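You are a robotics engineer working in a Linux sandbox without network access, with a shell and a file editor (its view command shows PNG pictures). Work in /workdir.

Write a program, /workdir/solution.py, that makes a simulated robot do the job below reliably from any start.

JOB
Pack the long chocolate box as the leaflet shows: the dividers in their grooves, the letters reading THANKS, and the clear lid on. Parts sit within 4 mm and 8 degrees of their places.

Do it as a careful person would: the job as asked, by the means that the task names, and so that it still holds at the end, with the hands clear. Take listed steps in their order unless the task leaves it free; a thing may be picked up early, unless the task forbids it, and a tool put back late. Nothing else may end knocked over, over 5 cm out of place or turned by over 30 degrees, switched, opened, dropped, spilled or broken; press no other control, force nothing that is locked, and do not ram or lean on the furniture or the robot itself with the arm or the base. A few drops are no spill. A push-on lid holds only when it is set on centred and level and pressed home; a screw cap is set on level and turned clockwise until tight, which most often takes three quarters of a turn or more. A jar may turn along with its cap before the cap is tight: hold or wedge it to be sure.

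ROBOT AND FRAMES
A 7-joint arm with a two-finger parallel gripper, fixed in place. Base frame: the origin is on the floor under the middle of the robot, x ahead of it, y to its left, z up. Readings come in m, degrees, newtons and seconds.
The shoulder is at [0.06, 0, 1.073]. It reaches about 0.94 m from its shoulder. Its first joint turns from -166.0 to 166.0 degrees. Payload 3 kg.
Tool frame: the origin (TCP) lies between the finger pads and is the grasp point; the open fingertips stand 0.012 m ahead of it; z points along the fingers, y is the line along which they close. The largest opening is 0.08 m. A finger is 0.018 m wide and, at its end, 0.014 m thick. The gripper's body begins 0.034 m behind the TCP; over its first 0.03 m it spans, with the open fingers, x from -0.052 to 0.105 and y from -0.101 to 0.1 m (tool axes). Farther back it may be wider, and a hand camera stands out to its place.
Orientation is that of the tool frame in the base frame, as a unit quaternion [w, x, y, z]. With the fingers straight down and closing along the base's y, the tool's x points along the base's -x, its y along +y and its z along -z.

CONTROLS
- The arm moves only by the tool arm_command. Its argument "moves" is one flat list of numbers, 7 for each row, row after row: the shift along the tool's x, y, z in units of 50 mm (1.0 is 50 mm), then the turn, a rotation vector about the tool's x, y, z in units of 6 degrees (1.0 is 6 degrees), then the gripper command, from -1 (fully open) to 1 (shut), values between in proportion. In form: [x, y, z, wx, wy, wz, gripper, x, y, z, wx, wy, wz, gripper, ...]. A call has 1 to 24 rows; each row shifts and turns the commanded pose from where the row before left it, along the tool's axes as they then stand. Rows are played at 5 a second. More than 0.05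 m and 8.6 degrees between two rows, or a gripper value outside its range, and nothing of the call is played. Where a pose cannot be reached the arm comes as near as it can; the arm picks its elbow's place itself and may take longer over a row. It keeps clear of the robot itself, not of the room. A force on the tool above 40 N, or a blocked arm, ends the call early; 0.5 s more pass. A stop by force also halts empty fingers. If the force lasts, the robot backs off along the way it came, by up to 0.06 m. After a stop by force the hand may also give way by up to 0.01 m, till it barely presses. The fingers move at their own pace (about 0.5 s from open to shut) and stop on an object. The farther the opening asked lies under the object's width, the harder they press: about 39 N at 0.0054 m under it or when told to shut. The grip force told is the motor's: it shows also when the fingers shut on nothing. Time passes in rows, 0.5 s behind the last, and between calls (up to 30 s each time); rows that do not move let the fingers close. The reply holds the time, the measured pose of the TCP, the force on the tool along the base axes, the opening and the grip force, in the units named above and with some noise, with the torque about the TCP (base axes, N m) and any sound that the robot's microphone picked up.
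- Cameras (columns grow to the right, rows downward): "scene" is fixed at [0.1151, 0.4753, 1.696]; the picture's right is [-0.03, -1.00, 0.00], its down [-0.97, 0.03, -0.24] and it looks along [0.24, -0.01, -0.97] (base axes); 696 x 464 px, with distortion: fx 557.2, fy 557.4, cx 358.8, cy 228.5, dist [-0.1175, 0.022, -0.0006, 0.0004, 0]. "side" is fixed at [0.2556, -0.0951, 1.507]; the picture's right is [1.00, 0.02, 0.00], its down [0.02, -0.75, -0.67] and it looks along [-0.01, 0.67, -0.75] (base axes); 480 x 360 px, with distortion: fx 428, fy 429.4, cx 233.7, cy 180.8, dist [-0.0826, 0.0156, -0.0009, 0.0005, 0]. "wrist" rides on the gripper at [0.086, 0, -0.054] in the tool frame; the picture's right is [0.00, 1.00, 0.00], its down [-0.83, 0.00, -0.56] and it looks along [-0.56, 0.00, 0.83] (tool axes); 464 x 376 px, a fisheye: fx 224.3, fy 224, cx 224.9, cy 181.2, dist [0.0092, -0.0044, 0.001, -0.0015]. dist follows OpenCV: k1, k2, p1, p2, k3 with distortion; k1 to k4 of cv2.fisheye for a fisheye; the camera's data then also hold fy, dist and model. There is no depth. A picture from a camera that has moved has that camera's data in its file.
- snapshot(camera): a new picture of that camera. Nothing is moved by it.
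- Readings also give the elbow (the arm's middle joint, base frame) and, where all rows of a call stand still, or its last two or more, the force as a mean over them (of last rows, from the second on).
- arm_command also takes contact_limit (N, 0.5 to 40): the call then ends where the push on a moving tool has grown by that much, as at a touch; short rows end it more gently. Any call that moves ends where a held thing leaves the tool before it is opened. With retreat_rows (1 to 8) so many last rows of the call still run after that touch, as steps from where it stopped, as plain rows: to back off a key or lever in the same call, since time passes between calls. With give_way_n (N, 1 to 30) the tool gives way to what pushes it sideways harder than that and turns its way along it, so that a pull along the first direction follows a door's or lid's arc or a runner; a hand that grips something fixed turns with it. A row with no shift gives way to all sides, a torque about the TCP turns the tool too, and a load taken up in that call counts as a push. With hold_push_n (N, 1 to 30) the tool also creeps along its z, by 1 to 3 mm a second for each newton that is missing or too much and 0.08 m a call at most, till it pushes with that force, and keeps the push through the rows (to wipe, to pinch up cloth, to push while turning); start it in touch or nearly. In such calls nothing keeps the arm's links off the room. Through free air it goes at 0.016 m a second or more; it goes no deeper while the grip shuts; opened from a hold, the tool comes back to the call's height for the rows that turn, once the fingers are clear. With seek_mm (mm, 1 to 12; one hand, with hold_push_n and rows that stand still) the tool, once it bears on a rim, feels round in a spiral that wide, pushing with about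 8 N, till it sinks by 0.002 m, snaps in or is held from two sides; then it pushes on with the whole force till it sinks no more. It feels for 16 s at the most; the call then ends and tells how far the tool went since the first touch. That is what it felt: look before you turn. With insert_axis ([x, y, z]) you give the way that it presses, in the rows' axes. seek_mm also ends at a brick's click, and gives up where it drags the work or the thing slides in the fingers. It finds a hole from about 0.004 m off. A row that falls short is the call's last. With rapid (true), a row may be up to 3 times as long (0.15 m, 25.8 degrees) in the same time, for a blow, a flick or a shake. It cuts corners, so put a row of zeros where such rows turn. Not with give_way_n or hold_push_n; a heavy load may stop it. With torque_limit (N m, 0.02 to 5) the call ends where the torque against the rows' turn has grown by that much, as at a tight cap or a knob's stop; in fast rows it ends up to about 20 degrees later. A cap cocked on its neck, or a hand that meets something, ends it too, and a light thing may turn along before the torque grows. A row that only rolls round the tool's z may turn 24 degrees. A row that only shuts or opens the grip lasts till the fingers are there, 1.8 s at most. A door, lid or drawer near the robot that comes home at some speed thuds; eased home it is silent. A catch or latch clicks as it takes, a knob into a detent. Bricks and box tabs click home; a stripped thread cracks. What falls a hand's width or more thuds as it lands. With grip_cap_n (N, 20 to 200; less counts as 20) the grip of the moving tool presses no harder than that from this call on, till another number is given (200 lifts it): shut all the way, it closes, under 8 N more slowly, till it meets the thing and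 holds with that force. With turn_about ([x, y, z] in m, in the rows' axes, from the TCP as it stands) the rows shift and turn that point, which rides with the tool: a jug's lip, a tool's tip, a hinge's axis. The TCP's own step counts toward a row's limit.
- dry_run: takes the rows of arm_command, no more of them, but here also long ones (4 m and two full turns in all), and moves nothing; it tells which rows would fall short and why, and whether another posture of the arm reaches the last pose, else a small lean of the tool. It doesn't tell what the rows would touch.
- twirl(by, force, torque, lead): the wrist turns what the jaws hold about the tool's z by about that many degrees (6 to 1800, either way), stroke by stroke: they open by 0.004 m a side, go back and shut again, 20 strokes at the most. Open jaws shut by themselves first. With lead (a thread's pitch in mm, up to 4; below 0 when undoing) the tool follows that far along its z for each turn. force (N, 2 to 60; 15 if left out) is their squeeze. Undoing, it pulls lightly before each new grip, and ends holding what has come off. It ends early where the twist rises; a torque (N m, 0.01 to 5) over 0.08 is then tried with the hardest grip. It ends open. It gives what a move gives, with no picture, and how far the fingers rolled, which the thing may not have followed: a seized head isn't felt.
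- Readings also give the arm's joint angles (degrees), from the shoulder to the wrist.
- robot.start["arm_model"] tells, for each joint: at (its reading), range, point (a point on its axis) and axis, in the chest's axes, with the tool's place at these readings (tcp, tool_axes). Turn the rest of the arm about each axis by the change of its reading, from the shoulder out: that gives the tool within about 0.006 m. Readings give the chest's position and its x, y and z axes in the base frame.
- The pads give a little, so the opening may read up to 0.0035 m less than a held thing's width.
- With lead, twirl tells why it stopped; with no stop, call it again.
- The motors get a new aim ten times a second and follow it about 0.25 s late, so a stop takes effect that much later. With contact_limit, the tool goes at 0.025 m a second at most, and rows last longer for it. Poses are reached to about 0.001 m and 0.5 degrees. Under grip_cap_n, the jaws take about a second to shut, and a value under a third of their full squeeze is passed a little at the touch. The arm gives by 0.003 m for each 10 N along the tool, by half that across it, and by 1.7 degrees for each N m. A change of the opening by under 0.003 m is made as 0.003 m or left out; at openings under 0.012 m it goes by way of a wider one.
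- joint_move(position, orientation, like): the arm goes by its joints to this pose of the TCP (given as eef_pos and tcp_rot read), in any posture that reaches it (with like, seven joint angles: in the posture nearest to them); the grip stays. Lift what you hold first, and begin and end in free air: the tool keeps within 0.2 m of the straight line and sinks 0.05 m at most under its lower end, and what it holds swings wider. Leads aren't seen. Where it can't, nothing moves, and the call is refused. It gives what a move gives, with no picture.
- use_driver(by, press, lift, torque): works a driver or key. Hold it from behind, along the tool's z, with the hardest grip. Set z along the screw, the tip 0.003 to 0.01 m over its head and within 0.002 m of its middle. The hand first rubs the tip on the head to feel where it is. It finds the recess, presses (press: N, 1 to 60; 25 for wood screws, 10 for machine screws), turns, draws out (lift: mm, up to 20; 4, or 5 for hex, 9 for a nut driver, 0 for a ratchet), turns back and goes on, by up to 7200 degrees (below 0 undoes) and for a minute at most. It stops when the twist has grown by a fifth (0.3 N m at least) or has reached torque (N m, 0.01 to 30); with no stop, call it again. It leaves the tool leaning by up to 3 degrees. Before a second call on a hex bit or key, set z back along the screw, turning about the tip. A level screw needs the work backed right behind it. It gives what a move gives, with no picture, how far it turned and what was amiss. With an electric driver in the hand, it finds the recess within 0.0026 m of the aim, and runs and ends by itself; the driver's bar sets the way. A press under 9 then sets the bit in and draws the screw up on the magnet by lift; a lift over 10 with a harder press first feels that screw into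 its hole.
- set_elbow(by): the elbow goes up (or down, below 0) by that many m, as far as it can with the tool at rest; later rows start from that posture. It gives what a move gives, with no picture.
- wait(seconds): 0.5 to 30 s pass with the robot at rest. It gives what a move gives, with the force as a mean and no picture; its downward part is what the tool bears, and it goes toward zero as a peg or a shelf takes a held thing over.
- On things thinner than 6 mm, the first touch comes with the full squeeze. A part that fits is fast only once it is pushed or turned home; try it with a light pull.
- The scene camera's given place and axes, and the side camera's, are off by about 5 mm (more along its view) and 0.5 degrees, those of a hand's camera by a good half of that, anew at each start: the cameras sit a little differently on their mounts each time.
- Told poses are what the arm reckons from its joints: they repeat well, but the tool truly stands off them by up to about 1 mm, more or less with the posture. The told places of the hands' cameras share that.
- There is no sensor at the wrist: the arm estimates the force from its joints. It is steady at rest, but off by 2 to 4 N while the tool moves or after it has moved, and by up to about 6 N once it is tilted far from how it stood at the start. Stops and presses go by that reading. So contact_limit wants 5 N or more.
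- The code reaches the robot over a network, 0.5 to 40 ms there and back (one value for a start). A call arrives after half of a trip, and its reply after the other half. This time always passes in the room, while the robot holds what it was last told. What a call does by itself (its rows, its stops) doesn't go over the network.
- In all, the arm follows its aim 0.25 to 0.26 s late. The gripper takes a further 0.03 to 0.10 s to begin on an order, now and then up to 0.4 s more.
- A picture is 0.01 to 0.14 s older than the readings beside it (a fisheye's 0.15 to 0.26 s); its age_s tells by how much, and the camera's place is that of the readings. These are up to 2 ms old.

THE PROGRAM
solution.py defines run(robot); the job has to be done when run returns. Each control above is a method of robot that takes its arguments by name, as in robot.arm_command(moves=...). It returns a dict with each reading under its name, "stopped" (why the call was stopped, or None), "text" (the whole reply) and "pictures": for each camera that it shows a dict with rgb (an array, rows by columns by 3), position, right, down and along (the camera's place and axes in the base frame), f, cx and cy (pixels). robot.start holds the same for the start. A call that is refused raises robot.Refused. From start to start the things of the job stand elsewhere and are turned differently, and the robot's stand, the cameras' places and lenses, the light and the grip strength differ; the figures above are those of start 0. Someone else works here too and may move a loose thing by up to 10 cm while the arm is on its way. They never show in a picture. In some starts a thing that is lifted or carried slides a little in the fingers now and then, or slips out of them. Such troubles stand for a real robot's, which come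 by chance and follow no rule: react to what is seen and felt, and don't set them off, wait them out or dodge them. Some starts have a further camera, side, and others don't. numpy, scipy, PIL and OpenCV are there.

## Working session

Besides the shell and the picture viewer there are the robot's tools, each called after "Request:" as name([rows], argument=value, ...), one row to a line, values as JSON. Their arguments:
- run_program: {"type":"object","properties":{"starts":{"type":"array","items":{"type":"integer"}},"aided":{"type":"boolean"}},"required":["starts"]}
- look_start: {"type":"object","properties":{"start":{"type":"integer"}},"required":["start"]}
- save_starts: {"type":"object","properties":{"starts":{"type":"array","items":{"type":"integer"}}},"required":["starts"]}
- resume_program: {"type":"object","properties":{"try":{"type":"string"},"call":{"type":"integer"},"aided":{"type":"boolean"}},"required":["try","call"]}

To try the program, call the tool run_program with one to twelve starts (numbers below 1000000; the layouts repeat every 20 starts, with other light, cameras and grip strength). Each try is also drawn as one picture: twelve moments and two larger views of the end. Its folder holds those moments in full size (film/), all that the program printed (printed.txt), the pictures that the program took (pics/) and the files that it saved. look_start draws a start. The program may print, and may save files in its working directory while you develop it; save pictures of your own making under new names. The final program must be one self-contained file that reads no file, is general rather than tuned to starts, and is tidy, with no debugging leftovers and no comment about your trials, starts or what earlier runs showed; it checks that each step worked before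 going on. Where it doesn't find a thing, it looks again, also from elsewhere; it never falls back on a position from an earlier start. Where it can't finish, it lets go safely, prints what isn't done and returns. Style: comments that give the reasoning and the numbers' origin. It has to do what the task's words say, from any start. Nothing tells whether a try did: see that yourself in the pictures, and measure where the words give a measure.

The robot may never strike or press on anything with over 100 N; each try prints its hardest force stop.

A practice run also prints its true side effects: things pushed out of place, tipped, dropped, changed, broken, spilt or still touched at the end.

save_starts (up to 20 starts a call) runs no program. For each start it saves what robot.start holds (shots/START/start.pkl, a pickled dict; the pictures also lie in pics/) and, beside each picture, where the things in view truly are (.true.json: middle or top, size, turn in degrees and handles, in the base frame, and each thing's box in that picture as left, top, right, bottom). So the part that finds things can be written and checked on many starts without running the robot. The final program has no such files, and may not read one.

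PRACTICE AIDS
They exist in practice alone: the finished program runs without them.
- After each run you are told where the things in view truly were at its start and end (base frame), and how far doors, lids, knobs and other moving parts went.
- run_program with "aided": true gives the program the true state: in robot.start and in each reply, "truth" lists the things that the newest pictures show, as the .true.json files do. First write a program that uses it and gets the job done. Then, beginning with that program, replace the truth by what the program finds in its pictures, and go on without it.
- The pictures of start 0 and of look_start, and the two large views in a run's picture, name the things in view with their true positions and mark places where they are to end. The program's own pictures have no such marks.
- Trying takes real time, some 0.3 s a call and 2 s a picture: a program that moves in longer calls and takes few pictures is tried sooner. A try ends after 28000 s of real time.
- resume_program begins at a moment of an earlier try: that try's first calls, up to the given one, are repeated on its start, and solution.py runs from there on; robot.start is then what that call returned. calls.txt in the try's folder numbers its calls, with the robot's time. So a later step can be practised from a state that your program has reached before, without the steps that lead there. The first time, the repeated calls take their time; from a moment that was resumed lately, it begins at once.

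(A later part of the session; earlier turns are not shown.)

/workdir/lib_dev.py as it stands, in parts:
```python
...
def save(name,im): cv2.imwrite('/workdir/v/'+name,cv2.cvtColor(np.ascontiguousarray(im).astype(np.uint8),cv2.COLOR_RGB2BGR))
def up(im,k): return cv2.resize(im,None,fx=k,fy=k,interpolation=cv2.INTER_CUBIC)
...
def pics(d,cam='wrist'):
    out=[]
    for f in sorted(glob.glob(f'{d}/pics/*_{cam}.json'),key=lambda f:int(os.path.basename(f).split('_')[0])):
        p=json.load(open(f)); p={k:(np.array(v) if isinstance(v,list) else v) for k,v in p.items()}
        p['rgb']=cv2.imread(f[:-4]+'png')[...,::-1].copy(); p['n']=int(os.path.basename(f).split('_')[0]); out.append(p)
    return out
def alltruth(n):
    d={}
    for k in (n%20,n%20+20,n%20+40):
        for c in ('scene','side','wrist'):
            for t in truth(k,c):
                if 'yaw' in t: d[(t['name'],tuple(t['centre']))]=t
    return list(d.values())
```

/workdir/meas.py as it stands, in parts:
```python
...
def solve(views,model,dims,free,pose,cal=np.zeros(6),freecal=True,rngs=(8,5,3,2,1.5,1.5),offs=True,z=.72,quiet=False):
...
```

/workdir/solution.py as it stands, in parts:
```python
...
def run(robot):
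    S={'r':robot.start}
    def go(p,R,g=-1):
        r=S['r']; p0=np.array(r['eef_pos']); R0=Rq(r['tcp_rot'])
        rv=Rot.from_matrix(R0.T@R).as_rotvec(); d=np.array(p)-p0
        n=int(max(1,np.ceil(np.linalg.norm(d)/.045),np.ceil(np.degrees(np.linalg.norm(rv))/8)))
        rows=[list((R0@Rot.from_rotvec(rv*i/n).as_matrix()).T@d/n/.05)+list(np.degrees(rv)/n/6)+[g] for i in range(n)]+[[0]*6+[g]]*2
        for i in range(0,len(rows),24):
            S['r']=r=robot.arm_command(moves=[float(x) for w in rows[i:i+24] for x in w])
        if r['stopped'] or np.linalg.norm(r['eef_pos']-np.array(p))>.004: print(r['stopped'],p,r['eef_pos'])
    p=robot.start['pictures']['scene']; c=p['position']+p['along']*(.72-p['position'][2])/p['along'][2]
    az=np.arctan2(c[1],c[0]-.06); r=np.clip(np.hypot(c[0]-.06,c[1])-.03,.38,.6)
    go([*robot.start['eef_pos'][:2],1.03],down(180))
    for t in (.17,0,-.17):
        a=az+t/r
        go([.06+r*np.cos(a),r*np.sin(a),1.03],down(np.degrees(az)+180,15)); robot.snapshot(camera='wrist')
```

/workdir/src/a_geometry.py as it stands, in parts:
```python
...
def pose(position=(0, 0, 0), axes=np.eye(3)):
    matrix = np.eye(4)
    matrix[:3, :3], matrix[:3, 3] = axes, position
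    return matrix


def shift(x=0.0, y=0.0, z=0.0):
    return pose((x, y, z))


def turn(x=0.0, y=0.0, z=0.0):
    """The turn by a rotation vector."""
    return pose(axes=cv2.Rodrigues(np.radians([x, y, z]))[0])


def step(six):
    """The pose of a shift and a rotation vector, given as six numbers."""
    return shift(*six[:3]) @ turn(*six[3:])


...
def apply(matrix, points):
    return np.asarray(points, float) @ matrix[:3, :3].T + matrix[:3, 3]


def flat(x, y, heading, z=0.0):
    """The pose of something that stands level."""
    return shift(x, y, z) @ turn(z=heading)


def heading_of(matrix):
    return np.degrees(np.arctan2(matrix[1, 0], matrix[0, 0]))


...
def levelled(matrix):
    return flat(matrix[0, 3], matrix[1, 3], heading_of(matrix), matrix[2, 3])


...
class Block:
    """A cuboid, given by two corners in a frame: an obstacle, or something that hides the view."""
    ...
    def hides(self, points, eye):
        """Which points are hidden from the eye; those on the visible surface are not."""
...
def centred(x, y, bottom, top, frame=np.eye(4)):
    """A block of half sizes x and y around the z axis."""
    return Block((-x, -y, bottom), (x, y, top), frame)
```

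View /workdir/v/a.png

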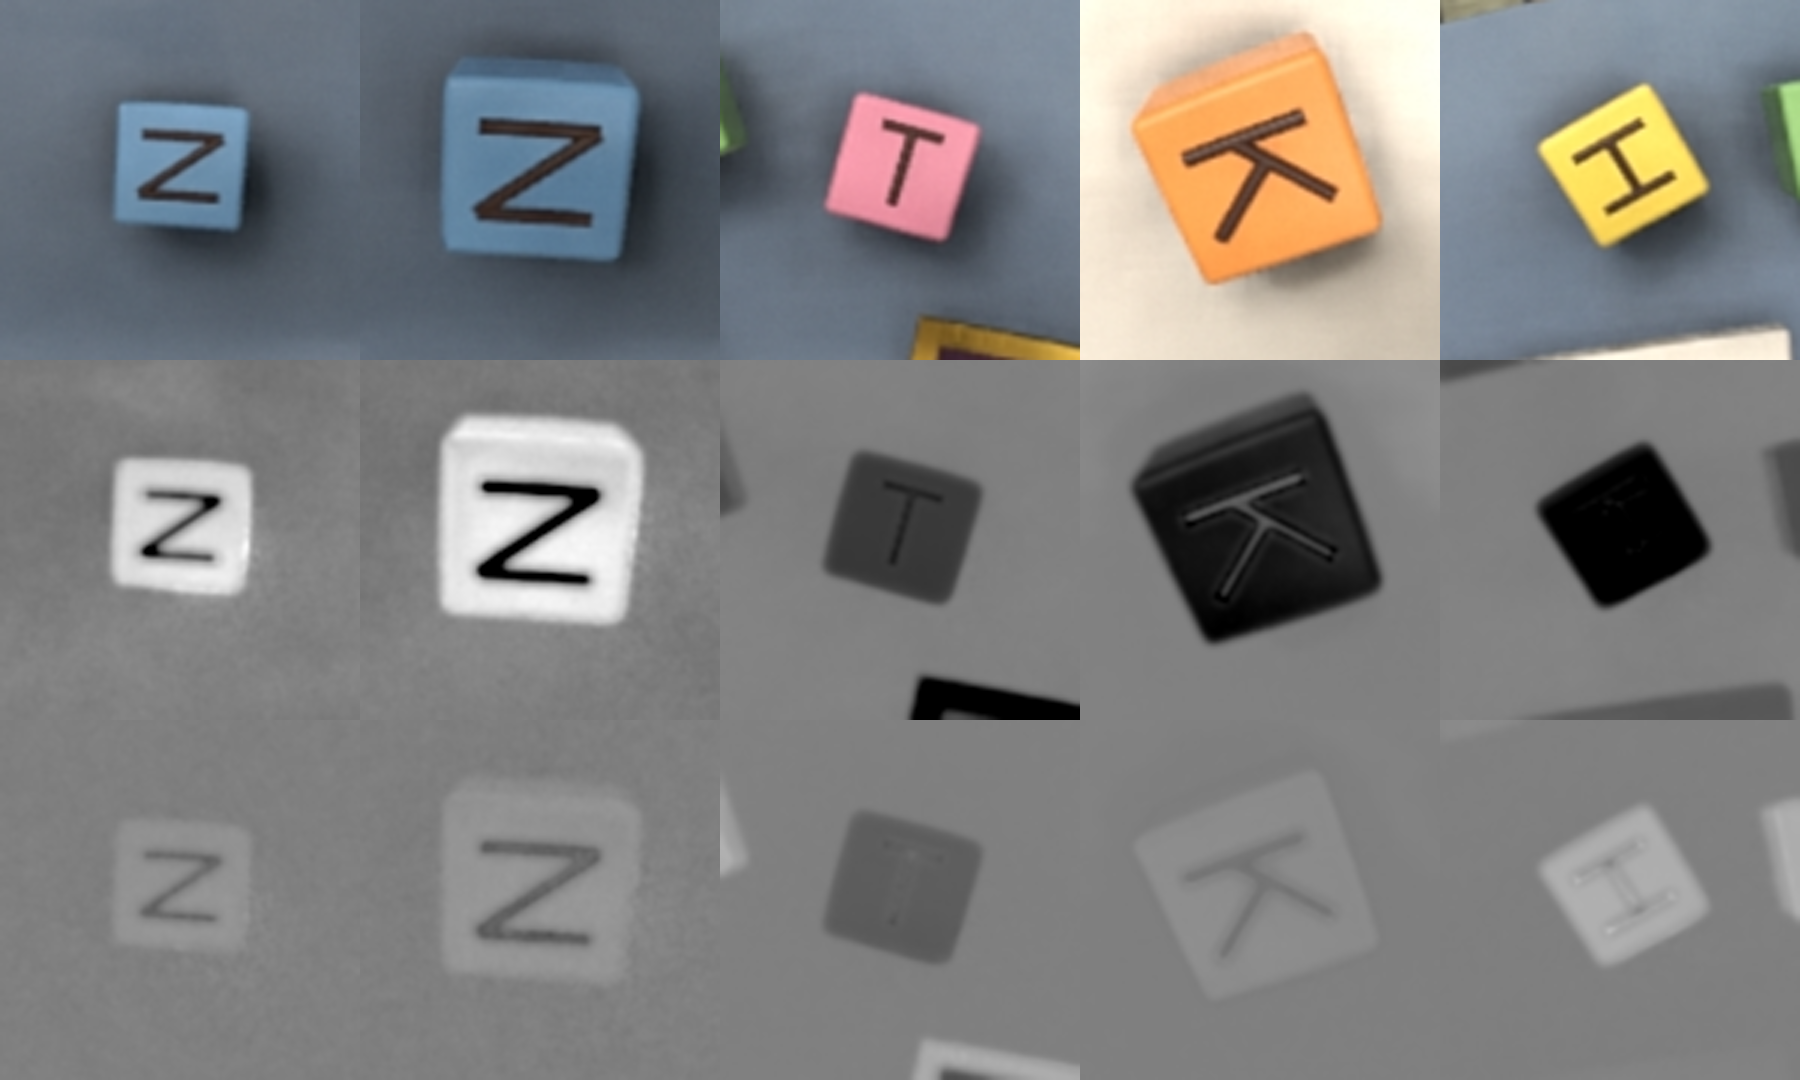

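View /workdir/v/b.png

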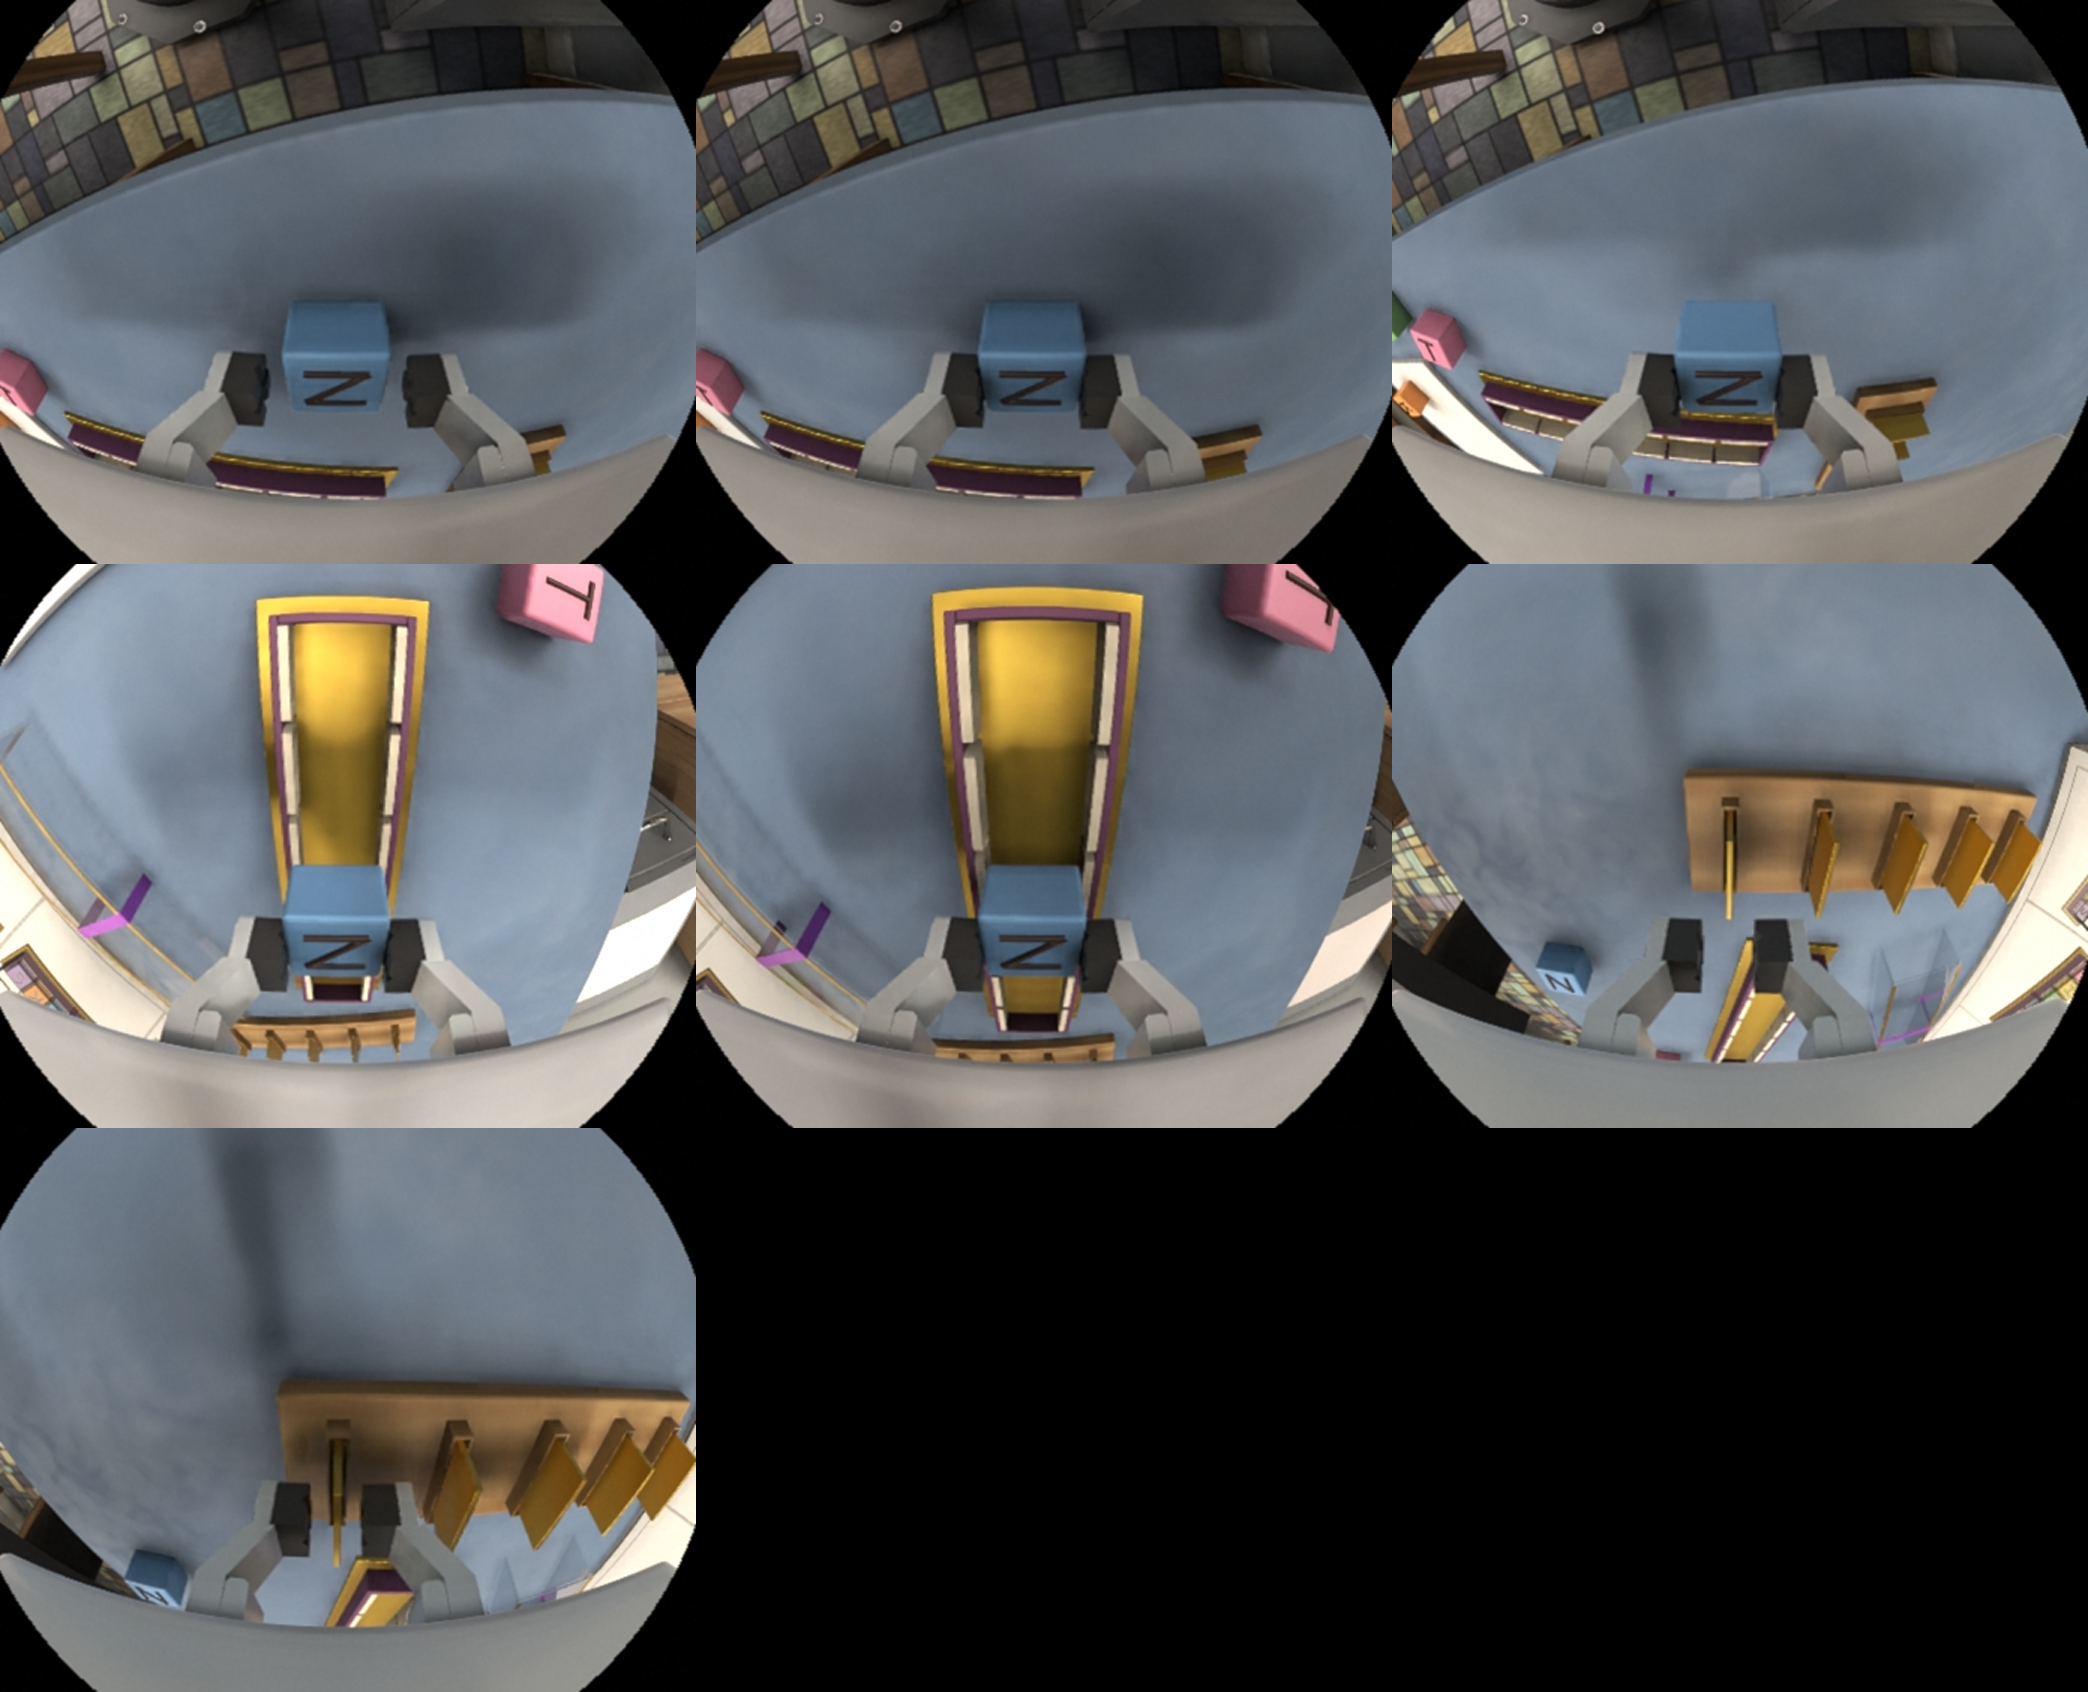

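```bash
cd /workdir; cat > src/b_vision.py <<'E'

# ------------------------------------------------------------------------------------- pictures

# The wrist camera in the tool frame, as told; the true mount is a few mm off (see calibrate).
MOUNT = pose((85.6, -0.4, -52.9), np.array([[0, 1, 0], [-0.8268, 0, -0.5625], [-0.5625, 0, 0.8268]]).T)

# Colours as (log red/green, log blue/green), once the picture is balanced so that the table top
# has TABLE_RGB. Shadows and exposure leave such ratios alone.
TABLE_RGB = np.array([95.0, 115.0, 145.0])
HUES = dict(table=(-0.19, 0.23), white=(-0.02, 0.03), gold=(0.18, -0.88), wood=(0.24, -0.35),
            plum=(0.45, 0.3), ribbon=(0.55, 0.75), T=(0.4, 0.21), H=(0.09, -0.68),
            A=(-0.3, -0.36), N=(-0.33, 0.32), K=(0.42, -0.46), S=(0.19, 0.42))
# Mixes of red, green and blue that bring out the edges between the parts' colours.
MIXES = dict(light=(0.33, 0.34, 0.33), blue=(0, 0, 1), green=(0, 1, 0), yellow=(0.4, 0.4, -0.8),
             warm=(0.6, 0, -0.6), violet=(0.5, -1, 0.5))


def hand_blocks(opening):
    """The fingers and the hand's body in the tool frame."""
    blocks = [Block((-28, -102, -100), (28, 102, -34))]
    for side in (1, -1):
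        pad = opening / 2
        blocks += [Block((-9.5, side * pad, -8), (9.5, side * (pad + 14), 12)),
                   Block((-10.5, side * (pad + 3), -20), (10.5, side * (pad + 21), -8)),
                   Block((-11.5, side * (pad + 8), -34), (11.5, side * (pad + 28), -20))]
    return blocks


class View:
    """A picture of the wrist camera, with the tool's pose at that moment."""

    def __init__(self, picture, opening, mount, gain):
        axes = np.column_stack([picture[name] for name in ('right', 'down', 'along')])
        told = pose(np.multiply(picture['position'], 1000) - (0, 0, TABLE_HEIGHT),
                    Rotation.from_matrix(axes).as_matrix())
        self.tool = told @ inv(MOUNT)
        self.mount = mount
        self.picture = picture
        self.hand = [block.moved(self.tool) for block in hand_blocks(opening)]
        self.balance(gain)

    def balance(self, gain):
        self.rgb = (self.picture['rgb'] * gain).astype(np.float32)
        logs = np.log(cv2.GaussianBlur(self.rgb, (0, 0), 0.7) + 4)
        self.hue = logs[..., [0, 2]] - logs[..., [1]]
        self.channels = {}

    @property
    def camera(self):
        return self.tool @ self.mount

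    def project(self, points, camera=None):
        """Pixels of points, by the fisheye model."""
        local = apply(inv(self.camera if camera is None else camera), points)
        off_axis = np.hypot(local[..., 0], local[..., 1]) + 1e-9
        angle = np.arctan2(off_axis, local[..., 2])
        lens = self.picture
        scale = angle * np.polyval([*lens['dist'][::-1], 1], angle ** 2) / off_axis
        return local[..., :2] * scale[..., None] * (lens['f'], lens['fy']) + (lens['cx'], lens['cy'])

    def sees(self, points, blocks=()):
        """Which points are in the picture, and hidden neither by the hand nor by the blocks."""
        pixels = self.project(points)
        size = np.array(self.rgb.shape[1::-1])
        seen = ((pixels > 4) & (pixels < size - 5)).all(-1)
        seen &= np.linalg.norm(pixels - size / 2, axis=-1) < 225      # the lens's round field
        for block in [*self.hand, *blocks]:
            seen[seen] = ~block.hides(points[seen], self.camera[:3, 3])
        return seen

    def channel(self, name):
        """A grey picture: a mix of the colours, or the nearness to a letter's colour."""
        if name not in self.channels:
            if name in MIXES:
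                image = self.rgb @ np.float32(MIXES[name])
            else:
                image = -200 * np.minimum(np.linalg.norm(self.hue - HUES[name], axis=-1), 0.6)
            self.channels[name] = image.astype(np.float32)
        return self.channels[name]


def sample(image, pixels):
    """The image's values at a two-dimensional array of pixels."""
    return cv2.remap(image, pixels.astype(np.float32), None, cv2.INTER_LINEAR,
                     borderMode=cv2.BORDER_REPLICATE)


# --------------------------------------------------------------------------------- edge fitting

class Model:
    """A part's visible edges as sample points, and the blocks that it is made of."""

    def __init__(self, edges, blocks=()):
        """An edge is (from, to, samples, the direction in which the channel grows, channel)."""
        rows = [(np.add(a, np.subtract(b, a) * (i + 0.5) / count), np.subtract(b, a), rising, name)
                for a, b, count, rising, name in edges for i in range(count)]
        self.points, self.along, self.rising, self.names = map(np.array, zip(*rows))
        self.along = self.along / np.linalg.norm(self.along, axis=1, keepdims=True)
        self.blocks = list(blocks)

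    def at(self, where):
        return [block.moved(where) for block in self.blocks]


def outline(x, y, z, channel, sign, counts):
    """The four edges of a level rectangle; the channel grows outward for sign 1."""
    edges = []
    for s in (1, -1):
        edges += [((2 - x, s * y, z), (x - 2, s * y, z), counts[0], (0, s * sign, 0), channel),
                  ((s * x, 2 - y, z), (s * x, y - 2, z), counts[1], (s * sign, 0, 0), channel)]
    return edges


PROFILE_STEP = 0.25     # px between the samples across an edge


def edge_profiles(model, view, where, blocks, reach):
    """For the model's visible points: their indices, pixels, image normals, and the slope of the
    picture along each normal, out to `reach` pixels either way."""
    points = apply(where, model.points)
    beside = apply(where, model.points + 0.8 * model.rising)
    blocks = [*blocks, *model.at(where)]
    pixels = view.project(points)
    along = view.project(apply(where, model.points + 0.1 * model.along)) - pixels
    along /= np.linalg.norm(along, axis=1, keepdims=True) + 1e-12
    normals = along[:, ::-1] * (-1, 1)
    rise = ((view.project(beside) - pixels) * normals).sum(1)
    normals *= np.sign(rise)[:, None]
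    index = np.flatnonzero(view.sees(points, blocks) & view.sees(beside, blocks) & (np.abs(rise) > 0.1))
    offsets = np.arange(-reach - 1, reach + 1.01, PROFILE_STEP)
    values = np.zeros((len(index), len(offsets)))
    for name in set(model.names[index]):
        mine = model.names[index] == name
        i = index[mine]
        across = pixels[i, None] + normals[i, None] * offsets[:, None]
        for aside in (-0.7, 0, 0.7):
            values[mine] += sample(view.channel(name), across + aside * along[i, None]) / 3
    slopes = ndimage.gaussian_filter1d(values, 2.4, axis=1, order=1, mode='nearest') / PROFILE_STEP
    return index, pixels[index], normals[index], slopes[:, 4:-4]


def best_draw(slopes, jacobian, sigma, reach):
    """Of many random changes of the pose, the one that lays most points on edges."""
    strength = ndimage.gaussian_filter1d(np.clip(slopes / 12, -0.3, 1), reach / 2.5, axis=1, mode='constant')
    random, best = np.random.default_rng(0), np.zeros(len(sigma))
    for spread in (1, 0.4, 0.15):
        draws = best + random.normal(size=(1000, len(sigma))) * sigma * spread
        draws[0] = best
        columns = np.clip((draws @ jacobian.T + reach) / PROFILE_STEP + 0.5, 0, slopes.shape[1] - 1)
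        scores = strength[np.arange(len(slopes)), columns.astype(int)].mean(1)
        best = draws[np.argmax(scores - 0.002 * ((draws / sigma) ** 2).sum(1))]
    return best


def nearest_edges(slopes, reach):
    """The offset of the strongest near edge in each profile, and whether there is one."""
    offsets = np.arange(slopes.shape[1]) * PROFILE_STEP - reach
    left, middle, right = slopes[:, :-2], slopes[:, 1:-1], slopes[:, 2:]
    peaks = (middle >= left) & (middle > right) & (middle > 3)
    merit = np.where(peaks, middle * np.exp(-(offsets[1:-1] / reach) ** 2), 0)
    at = np.arange(len(slopes)), merit.argmax(1)
    vertex = (left[at] - right[at]) / np.minimum(2 * (left[at] - 2 * middle[at] + right[at]), -1e-9)
    return offsets[1:-1][at[1]] + PROFILE_STEP * np.clip(vertex, -1, 1), peaks.any(1)


def fit(model, views, guess, sigma, blocks=(), reach=8, mount_sigma=None):
    """Move a model from its guessed pose until its edges lie on those of the pictures.

    sigma tells how far off the guess may be, along and about the model's axes; with mount_sigma
    the camera's mount is fitted as well. Returns the pose and the share of the visible edges that
    were found where the model has them.
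    """
    sigma = np.r_[sigma, mount_sigma or []].astype(float) + 1e-3
    mount, x, share = views[0].mount, np.zeros(len(sigma)), 0.0
    for stage, reach in enumerate((reach, 3, 2, 1.5, 1.5)):
        slopes, jacobian = [], []
        for view in views:
            index, pixels, normals, profile = edge_profiles(model, view, guess @ step(x[:6]), blocks, reach)
            columns = []
            for nudged in x + 0.01 * np.eye(len(x)):
                camera = view.tool @ mount @ step(nudged[6:]) if mount_sigma else None
                moved = view.project(apply(guess @ step(nudged[:6]), model.points[index]), camera)
                columns.append(((moved - pixels) * normals).sum(1) / 0.01)
            slopes.append(profile)
            jacobian.append(np.array(columns).T)
        slopes, jacobian = np.vstack(slopes), np.vstack(jacobian)
        if len(slopes) < 6:
            return guess, 0.0
        if stage == 0:
            x = best_draw(slopes, jacobian, sigma, reach)
        else:
            offsets, found = nearest_edges(slopes, reach)
            change = np.zeros(len(x))
            for _ in range(6):      # least squares with Cauchy weights; an edge is good to 0.5 px
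                misses = offsets - jacobian @ change
                weights = found / (1 + (3 * misses / reach) ** 2) / 0.5 ** 2
                change = np.linalg.solve(jacobian.T * weights @ jacobian + np.diag(sigma ** -2),
                                         jacobian.T @ (weights * offsets) - x / sigma ** 2)
            x = x + change
            share = np.mean(found & (np.abs(misses) < 0.9))
        if mount_sigma:
            for view in views:
                view.mount = mount @ step(x[6:])
    return guess @ step(x[:6]), share

E
cat > src/c_parts.py <<'E'

# ---------------------------------------------------------------------------------------- parts

WORD = 'THANKS'
PITCH = 35.5            # from groove to groove
FLOOR, RIM = 4.0, 18.0  # the box's floor and the top of its walls, over the table
CARD = np.array([19.0, 1.0, 13.0])          # half sizes
LETTER = np.array([15.0, 15.0, 12.5])
LID = np.array([111.0, 25.0, 16.0])


def box_model():
    """A gold base, plum walls, and cream liners with the grooves between them. x is the long way."""
    edges = (outline(108, 22, RIM, 'green', 1, (20, 8)) + outline(108, 22, FLOOR, 'yellow', 1, (20, 8))
             + outline(115.5, 29.5, 0, 'yellow', -1, (20, 8)) + outline(115.5, 29.5, FLOOR, 'yellow', -1, (20, 8)))
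    blocks = [centred(115.5, 29.5, 0, FLOOR)]
    for s in (1, -1):
        blocks += [Block((-108, s * 16.5, FLOOR), (108, s * 22, RIM)),
                   Block((s * 105.5, -22, FLOOR), (s * 108, 22, RIM))]
        edges.append(((s * 105.5, -14, FLOOR), (s * 105.5, 14, FLOOR), 6, (-s, 0, 0), 'yellow'))
        for cell in range(6):
            a, b = (cell - 3) * PITCH + 2, (cell - 2) * PITCH - 2
            edges += [((a + 2, s * 19.5, RIM), (b - 2, s * 19.5, RIM), 4, (0, -s, 0), 'light'),
                      ((a + 2, s * 16.5, RIM), (b - 2, s * 16.5, RIM), 4, (0, s, 0), 'blue')]
            if cell > 0:
                edges += [((x, s * 17.2, RIM), (x, s * 18.8, RIM), 2, (way, 0, 0), 'blue')
                          for x, way in ((a, 1), (a - 4, -1))]
    return Model(edges, blocks)


def rack_model():
    """A wooden plate with five slot frames, 36 mm apart along y."""
    edges = outline(30, 90, 0, 'warm', -1, (10, 20)) + outline(30, 90, 10, 'warm', -1, (10, 20))
    return Model(edges, [centred(30, 90, 0, 10)] + [centred(21.2, 2.8, 10, 18, shift(y=36 * i))
                                                    for i in range(-2, 3)])


def lid_model():
    """Of the clear lid only two gold lines on its top and the ribbon round its middle show."""
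    x, y, z = LID
    edges = []
    for s in (1, -1):
        for t in (1, -1):
            edges += [((t * 8, s * y, z), (t * (x - 3), s * y, z), 12, (0, -s, 0), 'yellow'),
                      ((t * 8, s * (y - 3), z), (t * (x - 3), s * (y - 3), z), 12, (0, s, 0), 'yellow'),
                      ((t * (x - 1), s * (y - 1.8), z), (t * (x - 1), s * (y - 1.2), z), 2, (-t, 0, 0), 'yellow'),
                      ((t * 4, s * y, 3 - z), (t * 4, s * y, z - 5), 4, (-t, 0, 0), 'violet')]
        edges += [((s * 4, 4 - y, z), (s * 4, y - 4, z), 8, (-s, 0, 0), 'violet'),
                  ((-3, s * y, -z), (3, s * y, -z), 3, (0, 0, 1), 'violet')]
    return Model(edges)


LEAN = turn(x=-27)      # the leaflet leans back from its foot, which lies along x


def leaflet_model():
    corner = [apply(LEAN, [(s * 210, 0, 3), (s * 210, 0, 290)]) for s in (1, -1)]
    edges = [((-205, 0, 0), (205, 0, 0), 40, LEAN[:3, 2], 'light'),
             (*corner[0], 25, (-1, 0, 0), 'light'), (*corner[1], 25, (1, 0, 0), 'light')]
    return Model(edges, [Block((-210, 0, 0), (210, 3, 297), LEAN), Block((-210, 60, 0), (210, 195, 100))])


def s_curve():
    half = [(5.8, 6.6), (2.8, 8.9), (0, 9.3), (-4.2, 8.3), (-6.5, 4.7), (-4.7, 1.5), (0, 0)]
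    return [half, [(-x, -y) for x, y in half]]


# The piped letters as strokes, 2.3 mm wide; x is the reader's right, y is up.
STROKES = dict(T=[[(-7, 9), (7, 9)], [(0, 9), (0, -9.5)]],
               H=[[(-7.1, 9), (-7.1, -9)], [(7.1, 9), (7.1, -9)], [(-7.1, 0), (7.1, 0)]],
               A=[[(-7.2, -9.3), (0, 8.7), (7.2, -9.3)], [(-4.5, -3.3), (4.5, -3.3)]],
               N=[[(-7.1, -9), (-7.1, 9), (7.1, -9), (7.1, 9)]],
               K=[[(-6.2, 9), (-6.2, -9)], [(-6, -1), (6.6, 9)], [(-1.8, 1.2), (7.2, -9.3)]],
               S=s_curve())
TWO_WAY = 'HNS'         # these read the same when turned half round


def segments_of(letter):
    return [(np.array(a), np.array(b)) for line in STROKES[letter] for a, b in zip(line, line[1:])]


def stroke_distance(letter, points):
    """How far points of the top face are from the middle of the nearest stroke."""
    gaps = []
    for a, b in segments_of(letter):
        share = np.clip((points - a) @ (b - a) / ((b - a) @ (b - a)), 0, 1)
        gaps.append(np.linalg.norm(points - a - share[..., None] * (b - a), axis=-1))
    return np.min(gaps, 0)


BOX, RACK, LID_MODEL, LEAFLET = box_model(), rack_model(), lid_model(), leaflet_model()

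E
cat > src/d_survey.py <<'E'

# --------------------------------------------------------------------------------------- survey

def table_gain(view, centre):
    """Gains for red, green and blue that give the table top its usual colour. The table is the
    commonest colour around the middle of the work."""
    grid = np.mgrid[-250:250:5, -250:250:5, 0:1].reshape(3, 100, 100).transpose(1, 2, 0) + (*centre, 0)
    pixels, seen = view.project(grid), view.sees(grid)
    colours, hues = sample(view.rgb, pixels)[seen], sample(view.hue, pixels)[seen]
    bluish = hues[:, 1] - hues[:, 0] > np.percentile(hues[:, 1] - hues[:, 0], 80) - 0.08
    return TABLE_RGB / np.median(colours[bluish], 0)


def likeness(view, name, width):
    """How like the named colour each pixel is, from 0 to 1."""
    return np.exp(-0.5 * ((view.hue - np.float32(HUES[name])) ** 2).sum(-1) / width ** 2)


def ramp(values, low, high):
    return np.clip((values - low) / (high - low), 0, 1)


def whiteness(view):
    return ramp(likeness(view, 'white', 0.12), 0.1, 0.5) * ramp(view.channel('light'), 100, 140)


def tableness(view):
    return ramp(likeness(view, 'table', 0.08), 0.2, 0.6) * ramp(view.channel('light'), 30, 50)


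def gold_lines(view):
    yellow = view.channel('yellow')
    return ramp(cv2.GaussianBlur(yellow, (0, 0), 0.7) - cv2.medianBlur(yellow, 5), 2, 12)


def letter_colour(view, letter):
    """Pixels that are nearer to the letter's colour than to any other that is common."""
    others = [name for name in ('table', 'white', *WORD) if name != letter]
    lead = view.channel(letter) - np.max([view.channel(name) for name in others], 0)
    return ramp(lead, -2, 4) * ramp(view.channel(letter), -70, -45) * ramp(view.channel('light'), 35, 55)


class Chart:
    """The table seen from straight above, put together from several views."""
    CELL, REACH = 2.5, 600

    def __init__(self, views, centre):
        self.views, self.origin = views, np.subtract(centre, self.REACH)
        line = np.arange(0, 2 * self.REACH, self.CELL)
        self.xy = np.stack(np.meshgrid(line, line), -1) + self.origin
        self.blocks, self.lookups = [], {}

    def hide(self, blocks):
        self.blocks, self.lookups = self.blocks + blocks, {}

    def layer(self, measure, height):
        """A measure of the pictures at that height, as a mean of the views that see the spot."""
        if height not in self.lookups:
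            points = np.dstack([self.xy, np.full(self.xy.shape[:2], height)])
            # Things far out in a picture are small and seen from the side: they count less.
            self.lookups[height] = [
                (view.project(points), view.sees(points, self.blocks)
                 * (300 / np.linalg.norm(points - view.camera[:3, 3], axis=-1)) ** 4) for view in self.views]
        total = sum(sample(measure(view).astype(np.float32), pixels) * weight
                    for view, (pixels, weight) in zip(self.views, self.lookups[height]))
        return (total / (sum(weight for _, weight in self.lookups[height]) + 1e-3)).astype(np.float32)

    def covered(self, where, x, y):
        """The cells under a rectangle of half sizes x and y."""
        return (np.abs((self.xy - where[:2, 3]) @ levelled(where)[:2, :2]) < (x, y)).all(-1)

    def peaks(self, score, count, apart):
        """The cells and scores of the best places, each some mm from the better ones."""
        score, found = score.copy(), []
        for _ in range(count):
            cell = np.unravel_index(score.argmax(), score.shape)
            found.append((cell, score[cell]))
            score[np.linalg.norm(self.xy - self.xy[cell], axis=-1) < apart] = -np.inf
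        return found

    def match(self, probes, span, count=3):
        """The level poses that suit a template best. A probe is (layer, weight, rectangles); the
        layer's mean over the rectangles (x0, x1, y0, y1) goes into the score with that weight."""
        size = len(self.xy)
        best, angles = np.full((size, size), -np.inf), np.zeros((size, size))
        for angle in np.arange(0, span, 2.0):
            matrix = cv2.getRotationMatrix2D((size / 2, size / 2), angle, 1)
            score = np.zeros((size, size), np.float32)
            for layer, weight, rectangles in probes:
                turned = cv2.warpAffine(layer, matrix, (size, size))
                for rectangle in rectangles:
                    x0, x1, y0, y1 = np.round(np.divide(rectangle, self.CELL)).astype(int)
                    mean = cv2.blur(turned, (x1 - x0 + 1, y1 - y0 + 1), anchor=(0, 0))
                    score += weight / len(rectangles) * np.roll(mean, (-y0, -x0), (0, 1))
            score = cv2.warpAffine(score, matrix, (size, size), flags=cv2.WARP_INVERSE_MAP)
            angles[score > best] = angle
            best = np.maximum(best, score)
        return [flat(*self.xy[cell], angles[cell]) for cell, _ in self.peaks(best, count, 25)]

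    def find(self, model, probes, span=180, height=0.0, least=0.45):
        """The best match whose edges then fit the pictures too, or None."""
        fits = [fit(model, self.views, guess @ shift(z=height), (5, 5, 2, 0, 0, 2), self.blocks, 6)
                for guess in self.match(probes, span)]
        where, share = max(fits, key=lambda found: found[1])
        return where if share > least else None


def block_probes(layer, x, y):
    """A template: the layer is high on a rectangle, and low along its sides and ends."""
    return [(layer, 1, [(-x, x, -y, y)]),
            (layer, -0.5, [(-x, x, y + 5, y + 12), (-x, x, -y - 12, -y - 5)]),
            (layer, -0.5, [(x + 5, x + 12, -y, y), (-x - 12, -x - 5, -y, y)])]


def find_leaflet(chart):
    white, table = chart.layer(whiteness, 0), chart.layer(tableness, 0)
    return chart.find(LEAFLET, [(white, 1.5, [(-205, 205, 5, 30)]), (table, 0.5, [(-205, 205, -20, -5)]),
                                (white, -1, [(-205, 205, -20, -5)]),
                                (white, -0.7, [(218, 240, 0, 20), (-240, -218, 0, 20)])], 360)


def find_box(chart):
    solid = chart.layer(lambda view: 1 - np.maximum(tableness(view), whiteness(view)), 10)
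    gold = chart.layer(lambda view: ramp(-view.hue[..., 1], 0.35, 0.7), 10)
    return chart.find(BOX, block_probes(solid, 115, 29) + block_probes(0.5 * gold, 115, 29))


def find_rack(chart, taken):
    warm = chart.layer(lambda view: ramp(view.hue[..., 0] - view.hue[..., 1], 0.1, 0.4), 10)
    return chart.find(RACK, block_probes(warm * ~taken, 30, 90))


def find_lid(chart, taken):
    lines = chart.layer(gold_lines, 32) * ~taken
    ribbon = chart.layer(lambda view: ramp(view.channel('violet'), 20, 50), 32)
    return chart.find(LID_MODEL, [(lines, 1, [(-108, 108, 22, 25), (-108, 108, -25, -22)]),
                                  (lines, -1, [(-108, 108, -15, 15)]), (ribbon, 0.3, [(-3, 3, -22, 22)])],
                      height=LID[2], least=0.35)


def table_area(chart):
    """The cells of the table top: the hull of the largest blue patch."""
    blue = cv2.morphologyEx(np.uint8(chart.layer(tableness, 0) > 0.6), cv2.MORPH_OPEN, np.ones((7, 7)))
    contours = cv2.findContours(blue, cv2.RETR_EXTERNAL, cv2.CHAIN_APPROX_SIMPLE)[0]
    area = np.zeros_like(blue)
    if contours:
        cv2.fillConvexPoly(area, cv2.convexHull(max(contours, key=cv2.contourArea)), 1)
    return area > 0


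def find_letter(chart, letter, allowed):
    """Likely places of a letter, the best first: letter-sized patches of its colour."""
    colour = chart.layer(lambda view: letter_colour(view, letter), 22)
    inner, outer = cv2.blur(colour, (11, 11)), cv2.blur(colour, (27, 27))
    score = (inner - 1.5 * outer) * allowed
    return [chart.xy[cell] for cell, value in chart.peaks(score, 3, 40) if value > 0.15]

E
cat > build.py <<'E'
import glob,sys
src=''.join(open(f).read() for f in sorted(glob.glob('/workdir/src/[a-y]_*.py')))
open('/workdir/main.py','w').write(src.rstrip()+'\n')
extra=''.join('\n\n'+open(f'/workdir/dev/{n}.py').read() for n in sys.argv[1:])
if len(sys.argv)>1 or 'def run(' in src: open('/workdir/solution.py','w').write(src.rstrip()+'\n'+extra)
E
mkdir -p dev; python build.py; cat > t_survey.py <<'E'
from lib_dev import *
import main as M, time, sys
from main import *
ims=[]
_fit=M.fit
def lf(*a,**k):
    r=_fit(*a,**k); Q.append(round(r[1],2)); return r
M.fit=lf
def err(W,t,sym=180):
    if W is None: return None
    return tuple(int(x) for x in np.round([*(W[:2,3]-np.array(t['centre'][:2])*1e3),(heading_of(W)-t['yaw']+sym/2)%sym-sym/2]))
for d in sorted(glob.glob(sys.argv[1])):
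    s=int(d.split('start')[1]); t0=time.time(); Q=[]
    T={t['name'].split()[0] if 'lid' not in t['name'] else 'lid':t for t in alltruth(s)}
    p=pics(d,'scene')[0]; c=(p['position']+p['along']*(.72-p['position'][2])/p['along'][2])[:2]*1e3
    vs=[View(p,80,MOUNT,1) for p in pics(d)[1:4]]
    g=np.median([table_gain(v,c) for v in vs],0)
    for v in vs: v.balance(table_gain(v,c))
    ch=Chart(vs,c); L=find_leaflet(ch)
    if L is not None: ch.hide(LEAFLET.at(L)[:1])
    B=find_box(ch); taken=ch.covered(B,125,40) if B is not None else np.zeros(ch.xy.shape[:2],bool)
    R=find_rack(ch,taken)
    if R is not None: taken|=ch.covered(R,40,100)
    D=find_lid(ch,taken); area=table_area(ch)
    al=(ndimage.distance_transform_edt(~area)<10)&~taken
    o={}
    for l,n in zip(WORD,'pink yellow green blue orange purple'.split()):
        f=find_letter(ch,l,al); o[l]=[int(np.linalg.norm(x-np.array(T[n]['centre'][:2])*1e3)) for x in f]
    print(s,'leaf',L is not None and (err(L@shift(y=96.5),T['chocolate'],360) if 'chocolate' in T else 'ok'),'box',err(B,T['long']),'rack',err(R,T['divider']) if 'divider' in T else R is not None,'lid',err(D,T['lid']),o,round(time.time()-t0,1)); print('    ',*Q)
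    im=np.dstack([ch.layer(lambda v:v.rgb[...,k],10) for k in range(3)]).clip(0,255).astype(np.uint8).copy()
    im[area^ndimage.binary_erosion(area)]=(0,255,0)
    for W,m in ((L,LEAFLET),(B,BOX),(R,RACK),(D,LID_MODEL)):
        if W is not None:
            for q in (apply(W,m.points)[:,:2]-ch.origin)/ch.CELL:
                if 0<q.min() and q.max()<479: im[int(q[1]+.5),int(q[0]+.5)]=(255,0,0)
    ims.append(im)
save('a.png',grid(ims,4))
E
python t_survey.py 'runs/008_*'
```

```text
13 leaf (2, -2, 0) box (0, -3, 0) rack True lid (0, -3, 1) {'T': [2], 'H': [3], 'A': [1], 'N': [6], 'K': [2], 'S': [2, 159]} 13.0
     0.93 0.6 0.62 0.83 0.3 0.31 0.74 0.24 0.0 0.6 0.06 0.3
21 leaf ok box (1, -2, 1) rack (1, -4, 0) lid (2, -1, 0) {'T': [0], 'H': [11], 'A': [1], 'N': [3], 'K': [2], 'S': [4, 256]} 11.9
     0.96 0.71 0.73 0.73 0.26 0.3 0.69 0.55 0.5 0.63 0.35 0.41
22 leaf ok box (2, 1, 0) rack (1, 1, 0) lid (2, 1, -1) {'T': [0], 'H': [6], 'A': [3], 'N': [2], 'K': [3], 'S': [2, 211]} 10.9
     0.91 0.63 0.57 0.69 0.24 0.24 0.84 0.41 0.42 0.6 0.32 0.29
23 leaf (1, -3, 0) box (-1, -2, 0) rack (-1, -3, 0) lid (-3, -2, 0) {'T': [2], 'H': [1], 'A': [3], 'N': [4], 'K': [1], 'S': [0, 324]} 11.4
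     0.94 0.57 0.63 0.89 0.27 0.11 0.77 0.19 0.13 0.6 0.1 0.32
25 leaf (0, -2, 0) box (-1, -1, 0) rack (-2, -1, 0) lid (0, -2, 0) {'T': [1], 'H': [0], 'A': [2], 'N': [3], 'K': [0], 'S': [2]} 12.6
     0.99 0.86 0.74 0.85 0.29 0.24 0.79 0.55 0.4 0.63 0.29 0.33
32 leaf (1, 0, 1) box (0, -3, 0) rack (0, -3, 0) lid (-1, -3, 0) {'T': [2], 'H': [0], 'A': [20], 'N': [7], 'K': [8], 'S': [4, 204]} 12.0
     0.98 0.72 0.72 0.77 0.31 0.29 0.8 0.14 0.0 0.6 0.1 0.18
49 leaf ok box (1, 0, 0) rack (2, -2, -1) lid (0, -2, 0) {'T': [4], 'H': [0], 'A': [4], 'N': [1], 'K': [0], 'S': [1, 235]} 13.9
     0.96 0.69 0.96 0.63 0.18 0.22 0.78 0.1 0.0 0.54 0.09 0.07
54 leaf ok box (3, -3, 0) rack (4, -4, 0) lid (2, -2, 0) {'T': [2], 'H': [5], 'A': [4], 'N': [3], 'K': [3], 'S': [3, 155]} 15.3
     0.95 0.67 0.65 0.83 0.23 0.27 0.71 0.14 0.0 0.59 0.07 0.15
6 leaf (0, -1, 0) box (-1, -2, 0) rack (-3, -3, 0) lid (-2, -3, 0) {'T': [2], 'H': [2], 'A': [], 'N': [3], 'K': [1], 'S': [2, 168, 211]} 15.5
     0.95 0.66 0.62 0.71 0.28 0.24 0.75 0.62 0.31 0.58 0.06 0.13
8 leaf ok box (-1, -5, 0) rack True lid (0, -4, 2) {'T': [4], 'H': [4], 'A': [7], 'N': [4], 'K': [3], 'S': [5]} 13.5
     0.92 0.69 0.73 0.82 0.32 0.28 0.69 0.56 0.0 0.53 0.05 0.29
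```

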